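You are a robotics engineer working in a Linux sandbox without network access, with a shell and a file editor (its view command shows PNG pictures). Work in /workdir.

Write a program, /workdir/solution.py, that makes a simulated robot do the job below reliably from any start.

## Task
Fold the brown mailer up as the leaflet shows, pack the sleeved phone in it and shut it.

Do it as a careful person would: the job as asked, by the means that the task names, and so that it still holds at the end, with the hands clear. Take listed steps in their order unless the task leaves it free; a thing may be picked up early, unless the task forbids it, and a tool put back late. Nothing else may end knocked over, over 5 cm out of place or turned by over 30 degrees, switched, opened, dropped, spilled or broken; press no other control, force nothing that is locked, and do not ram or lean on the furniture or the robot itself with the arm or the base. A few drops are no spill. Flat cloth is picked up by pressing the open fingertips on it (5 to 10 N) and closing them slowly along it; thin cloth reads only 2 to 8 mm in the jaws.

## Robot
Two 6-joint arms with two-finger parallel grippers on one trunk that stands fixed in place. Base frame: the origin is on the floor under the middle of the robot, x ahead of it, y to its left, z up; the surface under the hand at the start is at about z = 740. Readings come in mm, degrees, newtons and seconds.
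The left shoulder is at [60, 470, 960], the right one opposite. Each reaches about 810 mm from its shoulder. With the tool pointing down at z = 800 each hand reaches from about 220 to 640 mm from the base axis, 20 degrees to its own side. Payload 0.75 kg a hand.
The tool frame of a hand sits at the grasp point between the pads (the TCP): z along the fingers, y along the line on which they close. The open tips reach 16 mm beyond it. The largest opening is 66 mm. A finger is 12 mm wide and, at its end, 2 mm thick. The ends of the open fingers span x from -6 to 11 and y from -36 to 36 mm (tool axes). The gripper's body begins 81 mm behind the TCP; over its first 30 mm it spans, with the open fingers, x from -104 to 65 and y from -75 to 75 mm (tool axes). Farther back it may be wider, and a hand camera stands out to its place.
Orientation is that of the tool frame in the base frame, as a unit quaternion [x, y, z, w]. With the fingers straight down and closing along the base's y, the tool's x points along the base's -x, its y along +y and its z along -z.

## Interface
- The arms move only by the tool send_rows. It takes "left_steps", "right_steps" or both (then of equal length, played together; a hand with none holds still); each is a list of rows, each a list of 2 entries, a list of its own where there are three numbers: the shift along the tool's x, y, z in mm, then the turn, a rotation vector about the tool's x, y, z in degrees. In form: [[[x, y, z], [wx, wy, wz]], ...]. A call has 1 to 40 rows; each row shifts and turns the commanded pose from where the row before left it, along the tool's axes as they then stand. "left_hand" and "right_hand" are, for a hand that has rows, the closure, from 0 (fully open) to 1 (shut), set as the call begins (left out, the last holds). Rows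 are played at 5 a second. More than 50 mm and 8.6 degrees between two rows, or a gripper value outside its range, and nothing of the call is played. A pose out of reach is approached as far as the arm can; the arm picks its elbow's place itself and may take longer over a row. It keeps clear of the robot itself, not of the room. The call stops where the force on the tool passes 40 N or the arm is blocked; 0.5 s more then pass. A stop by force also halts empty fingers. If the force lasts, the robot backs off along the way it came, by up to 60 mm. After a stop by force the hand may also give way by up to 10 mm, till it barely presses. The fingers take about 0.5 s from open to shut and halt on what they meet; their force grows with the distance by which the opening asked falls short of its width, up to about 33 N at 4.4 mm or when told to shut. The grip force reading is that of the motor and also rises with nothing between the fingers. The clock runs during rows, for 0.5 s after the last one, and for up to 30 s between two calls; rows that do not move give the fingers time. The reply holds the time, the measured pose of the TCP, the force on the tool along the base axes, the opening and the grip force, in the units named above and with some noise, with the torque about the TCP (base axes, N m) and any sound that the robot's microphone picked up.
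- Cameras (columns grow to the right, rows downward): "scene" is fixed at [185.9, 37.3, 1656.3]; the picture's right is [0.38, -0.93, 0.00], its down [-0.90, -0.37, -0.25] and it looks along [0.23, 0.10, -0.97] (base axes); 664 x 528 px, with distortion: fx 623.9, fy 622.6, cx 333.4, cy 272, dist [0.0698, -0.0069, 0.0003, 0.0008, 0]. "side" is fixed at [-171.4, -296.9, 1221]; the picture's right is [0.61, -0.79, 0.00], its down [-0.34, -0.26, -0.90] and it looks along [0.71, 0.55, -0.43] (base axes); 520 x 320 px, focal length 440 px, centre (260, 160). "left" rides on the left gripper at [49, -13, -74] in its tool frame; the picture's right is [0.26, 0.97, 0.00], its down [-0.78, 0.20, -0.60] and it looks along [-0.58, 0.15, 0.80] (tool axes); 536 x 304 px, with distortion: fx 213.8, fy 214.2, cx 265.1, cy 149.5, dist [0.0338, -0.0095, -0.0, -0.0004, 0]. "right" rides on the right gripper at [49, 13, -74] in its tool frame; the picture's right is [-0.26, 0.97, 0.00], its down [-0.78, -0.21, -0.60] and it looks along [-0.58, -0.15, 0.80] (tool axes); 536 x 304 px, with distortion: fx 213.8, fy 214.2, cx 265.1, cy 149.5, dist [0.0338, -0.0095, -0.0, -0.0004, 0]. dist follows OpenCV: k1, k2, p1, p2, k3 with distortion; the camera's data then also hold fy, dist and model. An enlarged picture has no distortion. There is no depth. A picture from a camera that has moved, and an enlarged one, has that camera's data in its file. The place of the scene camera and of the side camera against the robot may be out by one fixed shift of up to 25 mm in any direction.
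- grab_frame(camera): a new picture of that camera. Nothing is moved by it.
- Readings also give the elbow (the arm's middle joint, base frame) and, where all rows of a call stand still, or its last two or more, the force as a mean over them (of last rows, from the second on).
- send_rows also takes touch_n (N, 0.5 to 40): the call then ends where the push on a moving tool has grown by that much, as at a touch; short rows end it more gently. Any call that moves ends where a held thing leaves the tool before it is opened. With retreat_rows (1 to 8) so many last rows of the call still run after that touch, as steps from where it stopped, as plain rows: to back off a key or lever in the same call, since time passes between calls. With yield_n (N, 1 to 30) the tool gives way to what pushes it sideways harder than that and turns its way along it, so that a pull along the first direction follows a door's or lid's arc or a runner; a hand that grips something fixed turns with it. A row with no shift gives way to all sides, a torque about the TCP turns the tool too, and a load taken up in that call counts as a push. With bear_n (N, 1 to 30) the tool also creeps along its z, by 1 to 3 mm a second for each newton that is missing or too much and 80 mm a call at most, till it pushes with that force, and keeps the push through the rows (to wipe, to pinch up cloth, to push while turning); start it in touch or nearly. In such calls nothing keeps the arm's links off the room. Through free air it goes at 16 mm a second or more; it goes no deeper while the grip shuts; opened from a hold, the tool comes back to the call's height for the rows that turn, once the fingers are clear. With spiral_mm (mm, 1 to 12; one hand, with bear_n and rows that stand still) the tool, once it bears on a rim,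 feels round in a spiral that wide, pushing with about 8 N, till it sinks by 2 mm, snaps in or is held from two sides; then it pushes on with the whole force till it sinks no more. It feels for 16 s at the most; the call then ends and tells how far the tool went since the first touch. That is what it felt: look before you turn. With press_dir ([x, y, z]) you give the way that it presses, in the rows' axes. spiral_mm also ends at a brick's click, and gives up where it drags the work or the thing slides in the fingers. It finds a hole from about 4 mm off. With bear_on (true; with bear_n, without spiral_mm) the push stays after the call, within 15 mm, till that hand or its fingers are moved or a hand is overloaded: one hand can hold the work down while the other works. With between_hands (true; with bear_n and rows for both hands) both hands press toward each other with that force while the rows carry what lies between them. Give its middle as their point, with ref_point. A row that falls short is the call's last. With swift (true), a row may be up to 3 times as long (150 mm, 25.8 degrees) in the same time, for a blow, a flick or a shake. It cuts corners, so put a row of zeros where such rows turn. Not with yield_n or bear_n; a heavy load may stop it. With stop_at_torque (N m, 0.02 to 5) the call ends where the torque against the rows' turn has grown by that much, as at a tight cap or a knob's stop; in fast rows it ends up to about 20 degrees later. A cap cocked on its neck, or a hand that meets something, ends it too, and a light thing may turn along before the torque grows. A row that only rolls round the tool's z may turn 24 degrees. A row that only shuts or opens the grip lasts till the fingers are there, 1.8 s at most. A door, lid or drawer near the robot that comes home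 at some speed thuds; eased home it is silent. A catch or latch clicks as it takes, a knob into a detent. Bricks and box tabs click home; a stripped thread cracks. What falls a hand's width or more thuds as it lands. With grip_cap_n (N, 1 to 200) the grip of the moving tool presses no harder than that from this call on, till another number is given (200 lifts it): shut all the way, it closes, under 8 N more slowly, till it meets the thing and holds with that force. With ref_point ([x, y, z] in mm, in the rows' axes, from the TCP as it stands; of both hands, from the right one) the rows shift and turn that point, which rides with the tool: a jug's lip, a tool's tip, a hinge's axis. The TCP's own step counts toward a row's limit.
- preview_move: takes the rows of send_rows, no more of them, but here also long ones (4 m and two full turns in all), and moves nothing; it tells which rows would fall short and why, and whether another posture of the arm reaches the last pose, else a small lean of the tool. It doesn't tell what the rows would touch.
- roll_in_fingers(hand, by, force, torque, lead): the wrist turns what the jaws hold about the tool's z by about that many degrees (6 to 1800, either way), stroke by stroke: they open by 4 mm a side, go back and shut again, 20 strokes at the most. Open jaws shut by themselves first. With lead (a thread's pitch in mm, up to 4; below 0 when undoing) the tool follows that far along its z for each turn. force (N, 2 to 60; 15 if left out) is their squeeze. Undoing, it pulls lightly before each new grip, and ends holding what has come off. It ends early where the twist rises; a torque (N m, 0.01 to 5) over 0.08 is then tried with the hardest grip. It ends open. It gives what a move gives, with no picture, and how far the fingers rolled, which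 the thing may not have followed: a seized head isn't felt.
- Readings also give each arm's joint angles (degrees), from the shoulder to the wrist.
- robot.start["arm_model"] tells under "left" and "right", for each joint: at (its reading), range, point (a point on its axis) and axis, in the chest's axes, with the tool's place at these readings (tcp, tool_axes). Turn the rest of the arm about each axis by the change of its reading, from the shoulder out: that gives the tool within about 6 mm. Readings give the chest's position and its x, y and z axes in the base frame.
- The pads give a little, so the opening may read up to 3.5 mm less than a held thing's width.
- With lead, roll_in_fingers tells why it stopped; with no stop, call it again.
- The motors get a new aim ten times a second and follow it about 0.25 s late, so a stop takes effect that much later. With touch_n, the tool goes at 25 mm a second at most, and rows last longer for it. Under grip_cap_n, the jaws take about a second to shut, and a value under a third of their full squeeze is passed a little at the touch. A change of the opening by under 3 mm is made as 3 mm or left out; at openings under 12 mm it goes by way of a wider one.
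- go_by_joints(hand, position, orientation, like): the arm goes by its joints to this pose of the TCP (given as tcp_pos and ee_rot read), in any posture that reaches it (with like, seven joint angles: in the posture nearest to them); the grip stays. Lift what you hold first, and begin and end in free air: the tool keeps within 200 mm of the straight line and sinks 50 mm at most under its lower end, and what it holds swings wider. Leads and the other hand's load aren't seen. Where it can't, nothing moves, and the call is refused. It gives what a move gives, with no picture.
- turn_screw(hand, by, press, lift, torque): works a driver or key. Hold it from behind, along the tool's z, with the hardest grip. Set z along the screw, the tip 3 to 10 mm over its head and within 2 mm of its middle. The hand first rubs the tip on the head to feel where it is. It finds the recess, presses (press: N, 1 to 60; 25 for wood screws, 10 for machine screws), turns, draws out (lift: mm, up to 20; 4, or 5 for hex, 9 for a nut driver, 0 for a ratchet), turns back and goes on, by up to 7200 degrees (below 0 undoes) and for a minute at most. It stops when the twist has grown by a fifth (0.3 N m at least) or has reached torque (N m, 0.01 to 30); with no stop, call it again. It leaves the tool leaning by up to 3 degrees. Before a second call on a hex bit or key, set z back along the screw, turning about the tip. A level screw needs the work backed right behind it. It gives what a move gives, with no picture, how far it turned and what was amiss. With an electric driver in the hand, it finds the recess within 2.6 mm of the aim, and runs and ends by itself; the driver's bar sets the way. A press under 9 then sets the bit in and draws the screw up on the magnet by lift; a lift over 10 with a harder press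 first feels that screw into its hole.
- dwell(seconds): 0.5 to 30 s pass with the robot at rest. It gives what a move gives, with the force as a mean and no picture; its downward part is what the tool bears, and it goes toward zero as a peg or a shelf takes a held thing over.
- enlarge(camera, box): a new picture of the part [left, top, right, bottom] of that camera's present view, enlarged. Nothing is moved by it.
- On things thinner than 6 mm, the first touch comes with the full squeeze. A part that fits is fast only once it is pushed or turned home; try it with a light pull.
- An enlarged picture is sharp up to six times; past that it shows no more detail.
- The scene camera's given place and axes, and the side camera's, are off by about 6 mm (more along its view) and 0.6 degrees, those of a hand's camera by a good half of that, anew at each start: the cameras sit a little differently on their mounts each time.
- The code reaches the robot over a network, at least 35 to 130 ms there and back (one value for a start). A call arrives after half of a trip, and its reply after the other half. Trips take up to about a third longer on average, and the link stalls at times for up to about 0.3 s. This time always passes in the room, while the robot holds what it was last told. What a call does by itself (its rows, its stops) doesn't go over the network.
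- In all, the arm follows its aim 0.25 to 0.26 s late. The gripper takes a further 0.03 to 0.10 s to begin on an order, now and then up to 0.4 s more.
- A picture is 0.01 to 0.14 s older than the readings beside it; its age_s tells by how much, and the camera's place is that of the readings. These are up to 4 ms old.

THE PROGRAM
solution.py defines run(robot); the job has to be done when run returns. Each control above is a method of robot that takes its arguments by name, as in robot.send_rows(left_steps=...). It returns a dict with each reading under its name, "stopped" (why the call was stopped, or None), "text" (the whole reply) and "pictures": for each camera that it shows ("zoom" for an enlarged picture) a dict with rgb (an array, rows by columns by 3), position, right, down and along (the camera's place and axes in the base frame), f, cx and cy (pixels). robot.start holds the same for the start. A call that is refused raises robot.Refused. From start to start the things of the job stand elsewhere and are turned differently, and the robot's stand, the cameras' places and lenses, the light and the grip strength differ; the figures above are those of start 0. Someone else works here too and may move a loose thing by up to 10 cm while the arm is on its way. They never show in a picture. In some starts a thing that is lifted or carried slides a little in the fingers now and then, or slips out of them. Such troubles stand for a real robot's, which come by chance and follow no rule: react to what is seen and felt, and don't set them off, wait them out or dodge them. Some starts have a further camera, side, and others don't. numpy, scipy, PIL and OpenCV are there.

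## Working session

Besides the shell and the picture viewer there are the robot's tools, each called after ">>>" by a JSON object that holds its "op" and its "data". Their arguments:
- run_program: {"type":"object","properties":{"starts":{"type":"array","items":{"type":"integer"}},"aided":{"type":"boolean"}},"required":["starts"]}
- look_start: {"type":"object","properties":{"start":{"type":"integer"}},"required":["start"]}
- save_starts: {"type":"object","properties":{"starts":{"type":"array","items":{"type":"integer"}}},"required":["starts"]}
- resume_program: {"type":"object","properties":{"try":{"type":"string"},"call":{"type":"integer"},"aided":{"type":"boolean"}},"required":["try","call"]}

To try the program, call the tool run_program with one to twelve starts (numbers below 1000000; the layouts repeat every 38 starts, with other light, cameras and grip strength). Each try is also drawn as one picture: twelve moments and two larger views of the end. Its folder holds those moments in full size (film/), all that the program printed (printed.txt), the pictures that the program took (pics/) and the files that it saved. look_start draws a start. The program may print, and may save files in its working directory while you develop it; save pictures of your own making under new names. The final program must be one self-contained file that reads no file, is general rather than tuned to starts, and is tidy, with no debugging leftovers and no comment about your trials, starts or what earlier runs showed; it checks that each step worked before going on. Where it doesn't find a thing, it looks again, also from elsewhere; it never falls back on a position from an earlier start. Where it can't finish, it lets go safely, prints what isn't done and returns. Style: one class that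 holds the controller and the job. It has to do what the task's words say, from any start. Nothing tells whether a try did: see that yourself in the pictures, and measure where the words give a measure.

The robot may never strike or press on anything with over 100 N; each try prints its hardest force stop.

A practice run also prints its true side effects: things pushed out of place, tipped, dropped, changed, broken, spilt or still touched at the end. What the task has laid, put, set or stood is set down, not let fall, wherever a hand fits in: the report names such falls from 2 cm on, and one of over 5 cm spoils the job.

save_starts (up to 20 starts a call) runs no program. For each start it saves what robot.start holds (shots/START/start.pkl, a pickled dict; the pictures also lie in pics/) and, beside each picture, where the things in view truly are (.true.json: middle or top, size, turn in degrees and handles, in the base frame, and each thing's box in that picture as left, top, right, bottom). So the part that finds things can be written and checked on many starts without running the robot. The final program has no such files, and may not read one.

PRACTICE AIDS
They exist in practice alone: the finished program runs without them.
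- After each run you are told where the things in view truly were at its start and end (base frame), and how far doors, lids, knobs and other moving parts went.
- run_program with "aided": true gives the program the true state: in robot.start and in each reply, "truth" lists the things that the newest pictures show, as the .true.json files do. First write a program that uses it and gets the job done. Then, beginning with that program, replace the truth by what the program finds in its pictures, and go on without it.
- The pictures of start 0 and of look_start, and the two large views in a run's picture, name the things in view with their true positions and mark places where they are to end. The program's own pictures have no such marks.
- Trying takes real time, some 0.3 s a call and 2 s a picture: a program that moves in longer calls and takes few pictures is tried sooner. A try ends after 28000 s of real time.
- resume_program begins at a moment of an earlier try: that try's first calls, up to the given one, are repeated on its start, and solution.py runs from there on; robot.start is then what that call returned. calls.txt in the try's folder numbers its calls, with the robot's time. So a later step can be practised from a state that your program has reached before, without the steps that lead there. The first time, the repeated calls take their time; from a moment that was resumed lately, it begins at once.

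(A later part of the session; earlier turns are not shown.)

>>> {"op": "run_program", "data": {"starts": [223,153,161,163]}}

```text
start 223: the program ran to its end; ended at 2040 s after 1035 calls; force stops 0; side effects: none; picture: runs/108_start223/film.png
truly, at the start (base frame, mm): brown mailer middle [281.0, 197.0, 741.0], turned -108.0 degrees; sleeved phone middle [332.0, -110.0, 756.0], turned 85.0 degrees; brown mailer inside top [285.0, 196.0, 743.0], turned -108.0 degrees; brown mailer right back ear middle [317.0, 66.0, 741.0], turned to 0.0 degrees (shut 90.0, open 0.0); brown mailer right inner wall middle [229.0, 38.0, 741.0], turned to 0.0 degrees (shut 90.0, open 0.0); brown mailer right wall top middle [237.0, 62.0, 741.0], turned to 0.0 degrees (shut 90.0, open 0.0); brown mailer right outer wall middle [245.0, 87.0, 741.0], turned to 0.0 degrees (shut 90.0, open 0.0); blue parts tray middle [332.0, -110.0, 745.0], turned 85.0 degrees; brown mailer right lid wing middle [396.0, 56.0, 741.0], turned to 0.0 degrees (shut 90.0, open 0.0); brown mailer right front ear middle [174.0, 113.0, 741.0], turned to -0.0 degrees (shut 90.0, open 0.0); brown mailer back wall middle [354.0, 173.0, 741.0], turned to -0.0 degrees (shut 90.0, open 0.0); brown mailer lid middle [425.0, 150.0, 741.0], turned to -0.0 degrees (shut 90.0, open 0.0); brown mailer front wall middle [209.0, 221.0, 741.0], turned to 0.0 degrees (shut 90.0, open 0.0); brown mailer tuck flap middle [493.0, 127.0, 741.0], turned to -0.0 degrees (shut 90.0, open 0.0); brown mailer left inner wall middle [333.0, 356.0, 741.0], turned to 0.0 degrees (shut 90.0, open 0.0); brown mailer left back ear middle [388.0, 281.0, 741.0], turned to 0.0 degrees (shut 90.0, open 0.0)
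truly, at the end (base frame, mm): brown mailer middle [371.0, 123.0, 741.0], turned -89.0 degrees; sleeved phone middle [378.0, 122.0, 755.0], turned 0.0 degrees; brown mailer inside top [375.0, 123.0, 743.0], turned -89.0 degrees; brown mailer left wall top middle [370.0, 214.0, 786.0], turned to 93.4 degrees (shut 90.0, open 0.0); brown mailer left front ear middle [339.0, 213.0, 763.0], turned to 89.4 degrees (shut 90.0, open 0.0); brown mailer left outer wall middle [370.0, 217.0, 764.0], turned to 89.4 degrees (shut 90.0, open 0.0); brown mailer left lid wing middle [370.0, 205.0, 768.0], turned to 89.9 degrees (shut 90.0, open 0.0); brown mailer left inner wall middle [370.0, 210.0, 764.0], turned to 85.7 degrees (shut 90.0, open 0.0); brown mailer left back ear middle [400.0, 214.0, 762.0], turned to 89.5 degrees (shut 90.0, open 0.0); brown mailer front wall middle [317.0, 123.0, 764.0], turned to 89.3 degrees (shut 90.0, open 0.0); brown mailer tuck flap middle [320.0, 123.0, 763.0], turned to 87.9 degrees (shut 90.0, open 0.0); brown mailer lid middle [372.0, 123.0, 784.0], turned to 91.4 degrees (shut 90.0, open 0.0); blue parts tray middle [334.0, -108.0, 745.0], turned 85.0 degrees; brown mailer back wall middle [425.0, 124.0, 764.0], turned to 91.1 degrees (shut 90.0, open 0.0); brown mailer right wall top middle [372.0, 33.0, 786.0], turned to 94.3 degrees (shut 90.0, open 0.0); brown mailer right lid wing middle [371.0, 42.0, 768.0], turned to 93.9 degrees (shut 90.0, open 0.0)
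truly, parts that move: brown mailer right back ear turns from 90 (shut) to 0 (open) degrees: 0 at the start, -26.2 to 148.9 on the way, 89.5 at the end; brown mailer right inner wall turns from 90 (shut) to 0 (open) degrees: 0 at the start, 0 to 110 on the way, 84.8 at the end; brown mailer right wall top turns from 90 (shut) to 0 (open) degrees: 0 at the start, -0.3 to 98.7 on the way, 94.3 at the end; brown mailer right outer wall turns from 90 (shut) to 0 (open) degrees: 0 at the start, -0.3 to 90.6 on the way, 89.4 at the end; brown mailer right lid wing turns from 90 (shut) to 0 (open) degrees: 0 at the start, 0 to 168.6 on the way, 93.9 at the end; brown mailer right front ear turns from 90 (shut) to 0 (open) degrees: -0 at the start, -31.2 to 146 on the way, 89.4 at the end; brown mailer back wall turns from 90 (shut) to 0 (open) degrees: -0 at the start, -0.1 to 147.2 on the way, 91.1 at the end; brown mailer lid turns from 90 (shut) to 0 (open) degrees: -0 at the start, -4.1 to 91.4 on the way, 91.4 at the end
lay the blank ready: once more
lay the blank ready: once more
lay the blank ready: once more
The phone is packed and the mailer is shut.

start 153: the program ran to its end; ended at 2187 s after 1084 calls; force stops 2, the hardest at 40 N; side effects: none; picture: runs/108_start153/film.png
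truly, at the start (base frame, mm): brown mailer middle [375.0, 265.0, 741.0], turned 7.0 degrees; sleeved phone middle [420.0, 38.0, 756.0], turned -155.0 degrees; brown mailer inside top [375.0, 269.0, 743.0], turned 7.0 degrees; blue parts tray middle [420.0, 38.0, 745.0], turned -155.0 degrees; brown mailer left front ear middle [273.0, 177.0, 741.0], turned to -0.0 degrees (shut 90.0, open 0.0); brown mailer front wall middle [385.0, 190.0, 741.0], turned to 0.0 degrees (shut 90.0, open 0.0); brown mailer lid middle [357.0, 416.0, 741.0], turned to -0.0 degrees (shut 90.0, open 0.0); brown mailer tuck flap middle [348.0, 486.0, 741.0], turned to -0.0 degrees (shut 90.0, open 0.0); brown mailer left lid wing middle [259.0, 405.0, 741.0], turned to 0.0 degrees (shut 90.0, open 0.0); brown mailer back wall middle [366.0, 342.0, 741.0], turned to -0.0 degrees (shut 90.0, open 0.0); brown mailer right lid wing middle [453.0, 430.0, 741.0], turned to 0.0 degrees (shut 90.0, open 0.0); brown mailer left outer wall middle [260.0, 251.0, 741.0], turned to 0.0 degrees (shut 90.0, open 0.0); brown mailer left wall top middle [235.0, 248.0, 741.0], turned to 0.0 degrees (shut 90.0, open 0.0); brown mailer left inner wall middle [210.0, 245.0, 741.0], turned to 0.0 degrees (shut 90.0, open 0.0); brown mailer left back ear middle [254.0, 326.0, 741.0], turned to 0.0 degrees (shut 90.0, open 0.0); brown mailer right back ear middle [478.0, 354.0, 741.0], turned to 0.0 degrees (shut 90.0, open 0.0)
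truly, at the end (base frame, mm): brown mailer middle [372.0, 304.0, 741.0], turned -88.0 degrees; sleeved phone middle [381.0, 304.0, 755.0], turned -180.0 degrees; brown mailer inside top [376.0, 304.0, 743.0], turned -88.0 degrees; brown mailer front wall middle [318.0, 302.0, 764.0], turned to 89.4 degrees (shut 90.0, open 0.0); brown mailer tuck flap middle [321.0, 302.0, 763.0], turned to 87.9 degrees (shut 90.0, open 0.0); brown mailer lid middle [373.0, 304.0, 784.0], turned to 91.5 degrees (shut 90.0, open 0.0); brown mailer left wall top middle [369.0, 394.0, 786.0], turned to 93.5 degrees (shut 90.0, open 0.0); brown mailer left front ear middle [338.0, 393.0, 763.0], turned to 89.4 degrees (shut 90.0, open 0.0); brown mailer right wall top middle [375.0, 214.0, 786.0], turned to 93.5 degrees (shut 90.0, open 0.0); brown mailer right front ear middle [344.0, 213.0, 763.0], turned to 89.4 degrees (shut 90.0, open 0.0); brown mailer left lid wing middle [369.0, 385.0, 768.0], turned to 92.6 degrees (shut 90.0, open 0.0); brown mailer right lid wing middle [374.0, 224.0, 768.0], turned to 96.0 degrees (shut 90.0, open 0.0); brown mailer left inner wall middle [369.0, 391.0, 764.0], turned to 85.6 degrees (shut 90.0, open 0.0); brown mailer left outer wall middle [369.0, 398.0, 764.0], turned to 89.4 degrees (shut 90.0, open 0.0); brown mailer right inner wall middle [375.0, 218.0, 764.0], turned to 85.6 degrees (shut 90.0, open 0.0); brown mailer right outer wall middle [375.0, 211.0, 764.0], turned to 89.4 degrees (shut 90.0, open 0.0)
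truly, parts that move: brown mailer left front ear turns from 90 (shut) to 0 (open) degrees: -0 at the start, -33.8 to 153.7 on the way, 89.4 at the end; brown mailer front wall turns from 90 (shut) to 0 (open) degrees: 0 at the start, 0 to 147.9 on the way, 89.4 at the end; brown mailer lid turns from 90 (shut) to 0 (open) degrees: -0 at the start, -4.4 to 91.5 on the way, 91.5 at the end; brown mailer tuck flap turns from 90 (shut) to 0 (open) degrees: -0 at the start, -0.2 to 111.8 on the way, 87.9 at the end; brown mailer left lid wing turns from 90 (shut) to 0 (open) degrees: 0 at the start, 0 to 160.6 on the way, 92.6 at the end; brown mailer back wall turns from 90 (shut) to 0 (open) degrees: -0 at the start, -0.1 to 146.9 on the way, 91 at the end; brown mailer right lid wing turns from 90 (shut) to 0 (open) degrees: 0 at the start, 0 to 169.4 on the way, 96 at the end; brown mailer left outer wall turns from 90 (shut) to 0 (open) degrees: 0 at the start, -0.3 to 90.6 on the way, 89.4 at the end
lay the blank ready: once more
lift the front wall: once more
lift the front wall: stopped in row 3 (right hand): the force on the tool passed its limit at 40 N (the readings are from after the stop); the commanded pose is now the measured one
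lift the front wall: once more
lift the front wall: stopped in row 5 (right hand): the force on the tool passed its limit at 40 N (the readings are from after the stop); the commanded pose is now the measured one
lift the front wall: once more
The phone is packed and the mailer is shut.

start 161: the program ran to its end; ended at 2093 s after 1060 calls; force stops 0; side effects: none; picture: runs/108_start161/film.png
truly, at the start (base frame, mm): brown mailer middle [490.0, 187.0, 741.0], turned -11.0 degrees; sleeved phone middle [485.0, -127.0, 756.0], turned 99.0 degrees; brown mailer inside top [490.0, 191.0, 743.0], turned -11.0 degrees; brown mailer left back ear middle [394.0, 283.0, 741.0], turned to 0.0 degrees (shut 90.0, open 0.0); brown mailer left outer wall middle [376.0, 210.0, 741.0], turned to 0.0 degrees (shut 90.0, open 0.0); brown mailer left wall top middle [351.0, 215.0, 741.0], turned to 0.0 degrees (shut 90.0, open 0.0); brown mailer left lid wing middle [424.0, 357.0, 741.0], turned to 0.0 degrees (shut 90.0, open 0.0); brown mailer left inner wall middle [326.0, 220.0, 741.0], turned to 0.0 degrees (shut 90.0, open 0.0); brown mailer back wall middle [505.0, 262.0, 741.0], turned to -0.0 degrees (shut 90.0, open 0.0); brown mailer lid middle [520.0, 335.0, 741.0], turned to -0.0 degrees (shut 90.0, open 0.0); brown mailer left front ear middle [364.0, 135.0, 741.0], turned to -0.0 degrees (shut 90.0, open 0.0); brown mailer front wall middle [475.0, 112.0, 741.0], turned to 0.0 degrees (shut 90.0, open 0.0); brown mailer tuck flap middle [534.0, 405.0, 741.0], turned to -0.0 degrees (shut 90.0, open 0.0); brown mailer right back ear middle [615.0, 238.0, 741.0], turned to 0.0 degrees (shut 90.0, open 0.0); brown mailer right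 lid wing middle [616.0, 318.0, 741.0], turned to 0.0 degrees (shut 90.0, open 0.0); blue parts tray middle [485.0, -127.0, 745.0], turned 99.0 degrees
truly, at the end (base frame, mm): brown mailer middle [368.0, 109.0, 741.0], turned -86.0 degrees; sleeved phone middle [380.0, 109.0, 755.0], turned -178.0 degrees; brown mailer inside top [372.0, 110.0, 743.0], turned -86.0 degrees; brown mailer left wall top middle [362.0, 200.0, 787.0], turned to 81.7 degrees (shut 90.0, open 0.0); brown mailer left front ear middle [331.0, 197.0, 763.0], turned to 89.4 degrees (shut 90.0, open 0.0); brown mailer left outer wall middle [362.0, 203.0, 764.0], turned to 89.4 degrees (shut 90.0, open 0.0); brown mailer left inner wall middle [363.0, 196.0, 765.0], turned to 97.3 degrees (shut 90.0, open 0.0); brown mailer left lid wing middle [362.0, 190.0, 768.0], turned to 93.1 degrees (shut 90.0, open 0.0); brown mailer left back ear middle [393.0, 201.0, 762.0], turned to 89.5 degrees (shut 90.0, open 0.0); brown mailer front wall middle [314.0, 106.0, 764.0], turned to 89.3 degrees (shut 90.0, open 0.0); brown mailer tuck flap middle [317.0, 106.0, 763.0], turned to 87.9 degrees (shut 90.0, open 0.0); brown mailer lid middle [369.0, 110.0, 784.0], turned to 91.5 degrees (shut 90.0, open 0.0); brown mailer back wall middle [421.0, 113.0, 764.0], turned to 91.0 degrees (shut 90.0, open 0.0); brown mailer right wall top middle [374.0, 19.0, 786.0], turned to 93.5 degrees (shut 90.0, open 0.0); brown mailer right lid wing middle [373.0, 30.0, 769.0], turned to 99.1 degrees (shut 90.0, open 0.0); brown mailer right front ear middle [343.0, 18.0, 763.0], turned to 89.4 degrees (shut 90.0, open 0.0)
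truly, parts that move: brown mailer left back ear turns from 90 (shut) to 0 (open) degrees: 0 at the start, -24.9 to 144.4 on the way, 89.5 at the end; brown mailer left outer wall turns from 90 (shut) to 0 (open) degrees: 0 at the start, -0.3 to 91.5 on the way, 89.4 at the end; brown mailer left wall top turns from 90 (shut) to 0 (open) degrees: 0 at the start, -0.4 to 98.4 on the way, 81.7 at the end; brown mailer left lid wing turns from 90 (shut) to 0 (open) degrees: 0 at the start, -1.1 to 162.7 on the way, 93.1 at the end; brown mailer left inner wall turns from 90 (shut) to 0 (open) degrees: 0 at the start, 0 to 109.6 on the way, 97.3 at the end; brown mailer back wall turns from 90 (shut) to 0 (open) degrees: -0 at the start, -0.1 to 146.7 on the way, 91 at the end; brown mailer lid turns from 90 (shut) to 0 (open) degrees: -0 at the start, -4 to 91.5 on the way, 91.5 at the end; brown mailer left front ear turns from 90 (shut) to 0 (open) degrees: -0 at the start, -27.9 to 147.4 on the way, 89.4 at the end
lay the blank ready: once more
lay the blank ready: once more
lift the tuck flap: once more
The phone is packed and the mailer is shut.

start 163: the program ran to its end; ended at 2129 s after 1149 calls; force stops 0; side effects: rb tray was pushed out of place; return box flap is still touched; rb phone does not stay where it was left; return box does not stay where it was left; picture: runs/108_start163/film.png
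truly, at the start (base frame, mm): brown mailer middle [364.0, 196.0, 741.0], turned 172.0 degrees; sleeved phone middle [343.0, -150.0, 756.0], turned -74.0 degrees; brown mailer inside top [363.0, 192.0, 743.0], turned 172.0 degrees; brown mailer front wall middle [375.0, 272.0, 741.0], turned to 0.0 degrees (shut 90.0, open 0.0); brown mailer tuck flap middle [332.0, -24.0, 741.0], turned to -0.0 degrees (shut 90.0, open 0.0); brown mailer lid middle [342.0, 46.0, 741.0], turned to -0.0 degrees (shut 90.0, open 0.0); brown mailer right lid wing middle [245.0, 58.0, 741.0], turned to 0.0 degrees (shut 90.0, open 0.0); brown mailer left front ear middle [487.0, 255.0, 741.0], turned to -0.0 degrees (shut 90.0, open 0.0); brown mailer right front ear middle [263.0, 287.0, 741.0], turned to -0.0 degrees (shut 90.0, open 0.0); blue parts tray middle [343.0, -150.0, 745.0], turned -74.0 degrees; brown mailer left outer wall middle [479.0, 180.0, 741.0], turned to 0.0 degrees (shut 90.0, open 0.0); brown mailer back wall middle [353.0, 120.0, 741.0], turned to -0.0 degrees (shut 90.0, open 0.0); brown mailer right outer wall middle [249.0, 213.0, 741.0], turned to 0.0 degrees (shut 90.0, open 0.0); brown mailer left lid wing middle [439.0, 30.0, 741.0], turned to 0.0 degrees (shut 90.0, open 0.0); brown mailer right back ear middle [241.0, 138.0, 741.0], turned to 0.0 degrees (shut 90.0, open 0.0); brown mailer left wall top middle [504.0, 176.0, 741.0], turned to 0.0 degrees (shut 90.0, open 0.0)
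truly, at the end (base frame, mm): brown mailer middle [281.0, 404.0, 886.0], turned -94.0 degrees; sleeved phone middle [295.0, 402.0, 901.0], turned -5.0 degrees; brown mailer inside top [284.0, 403.0, 888.0], turned -94.0 degrees; brown mailer right wall top middle [268.0, 309.0, 918.0], turned to 94.6 degrees (shut 90.0, open 0.0); brown mailer right lid wing middle [298.0, 308.0, 976.0], turned to 92.0 degrees (shut 90.0, open 0.0); brown mailer right front ear middle [241.0, 315.0, 892.0], turned to 89.5 degrees (shut 90.0, open 0.0); brown mailer right outer wall middle [271.0, 309.0, 896.0], turned to 89.4 degrees (shut 90.0, open 0.0); brown mailer right inner wall middle [271.0, 316.0, 897.0], turned to 84.5 degrees (shut 90.0, open 0.0); brown mailer right back ear middle [302.0, 309.0, 899.0], turned to 89.5 degrees (shut 90.0, open 0.0); brown mailer front wall middle [224.0, 406.0, 902.0], turned to 89.9 degrees (shut 90.0, open 0.0); brown mailer lid middle [319.0, 388.0, 988.0], turned to 3.7 degrees (shut 90.0, open 0.0); brown mailer tuck flap middle [293.0, 382.0, 1046.0], turned to 56.6 degrees (shut 90.0, open 0.0); brown mailer back wall middle [331.0, 396.0, 914.0], turned to 89.8 degrees (shut 90.0, open 0.0); brown mailer left lid wing middle [310.0, 468.0, 997.0], turned to 95.7 degrees (shut 90.0, open 0.0); brown mailer left wall top middle [282.0, 488.0, 942.0], turned to 93.3 degrees (shut 90.0, open 0.0); brown mailer left inner wall middle [284.0, 487.0, 920.0], turned to 85.8 degrees (shut 90.0, open 0.0)
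truly, parts that move: brown mailer front wall turns from 90 (shut) to 0 (open) degrees: 0 at the start, 0 to 153.7 on the way, 89.9 at the end; brown mailer tuck flap turns from 90 (shut) to 0 (open) degrees: -0 at the start, -0 to 130.6 on the way, 56.6 at the end; brown mailer lid turns from 90 (shut) to 0 (open) degrees: -0 at the start, -4.8 to 21.2 on the way, 3.7 at the end; brown mailer right lid wing turns from 90 (shut) to 0 (open) degrees: 0 at the start, 0 to 163.9 on the way, 92 at the end; brown mailer left front ear turns from 90 (shut) to 0 (open) degrees: -0 at the start, -56.4 to 148.8 on the way, 89.4 at the end; brown mailer right front ear turns from 90 (shut) to 0 (open) degrees: -0 at the start, -56.4 to 147.9 on the way, 89.5 at the end; brown mailer left outer wall turns from 90 (shut) to 0 (open) degrees: 0 at the start, -0.3 to 90.6 on the way, 89.4 at the end; brown mailer back wall turns from 90 (shut) to 0 (open) degrees: -0 at the start, -0 to 147 on the way, 89.8 at the end
lay the blank ready: once more
lay the blank ready: once more
lay the blank ready: once more
lower the lid: once more
move the mailer: left hand out of reach, approached as far as the arm can
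move the mailer: once more
move the mailer: left hand out of reach, approached as far as the arm can
move the mailer: once more
move the mailer: left hand out of reach, approached as far as the arm can
move the mailer: once more
move the mailer: left hand out of reach, approached as far as the arm can
move the mailer: once more
move the mailer: left hand out of reach, approached as far as the arm can
move the mailer: once more
move the mailer: left hand out of reach, approached as far as the arm can
lower the lid: could not move the mailer
lower the lid: once more
move the mailer: left hand out of reach, approached as far as the arm can
move the mailer: once more
move the mailer: left hand out of reach, approached as far as the arm can
move the mailer: once more
move the mailer: left hand out of reach, approached as far as the arm can
move the mailer: once more
move the mailer: left hand out of reach, approached as far as the arm can
move the mailer: once more
move the mailer: left hand out of reach, approached as far as the arm can
move the mailer: once more
move the mailer: left hand out of reach, approached as far as the arm can
lower the lid: could not move the mailer
lower the lid: once more
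move the mailer: left hand out of reach, approached as far as the arm can
move the mailer: once more
lower the lid: the mailer was not found
Gave up: the mailer was not found. Not done: shut the lid, put the tray back.
```

```bash
cd /workdir; ls; ls runs | tail -12; wc -l src/*.py; ls runs/108_start163 | head -50; cat runs/108_start163/printed.txt | head -100
```

```text
dev
leaf.png
m0.png
m1.png
m2.png
montage.py
ortho.png
pics
runs
shots
solution.py
src
src_ctx12
src_ctx14
start0
v.png
v2.png
view
105_start84
106_start117
106_start119
106_start120
106_start122
106_start133
106_start185
107_start80
108_start153
108_start161
108_start163
108_start223
  264 src/a_base.py
  295 src/b_vision.py
  204 src/c_motion.py
  177 src/d_look.py
  404 src/e_ops.py
  155 src/f_lid.py
  253 src/g_job.py
    4 src/z_tail.py
 1756 total
calls.txt
film
film.png
pics
printed.txt
rec.pk
solution.py
lay the blank ready: once more
lay the blank ready: once more
lay the blank ready: once more
lower the lid: once more
move the mailer: left hand out of reach, approached as far as the arm can
move the mailer: once more
move the mailer: left hand out of reach, approached as far as the arm can
move the mailer: once more
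move the mailer: left hand out of reach, approached as far as the arm can
move the mailer: once more
move the mailer: left hand out of reach, approached as far as the arm can
move the mailer: once more
move the mailer: left hand out of reach, approached as far as the arm can
move the mailer: once more
move the mailer: left hand out of reach, approached as far as the arm can
lower the lid: could not move the mailer
lower the lid: once more
move the mailer: left hand out of reach, approached as far as the arm can
move the mailer: once more
move the mailer: left hand out of reach, approached as far as the arm can
move the mailer: once more
move the mailer: left hand out of reach, approached as far as the arm can
move the mailer: once more
move the mailer: left hand out of reach, approached as far as the arm can
move the mailer: once more
move the mailer: left hand out of reach, approached as far as the arm can
move the mailer: once more
move the mailer: left hand out of reach, approached as far as the arm can
lower the lid: could not move the mailer
lower the lid: once more
move the mailer: left hand out of reach, approached as far as the arm can
move the mailer: once more
lower the lid: the mailer was not found
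Gave up: the mailer was not found. Not done: shut the lid, put the tray back.
```

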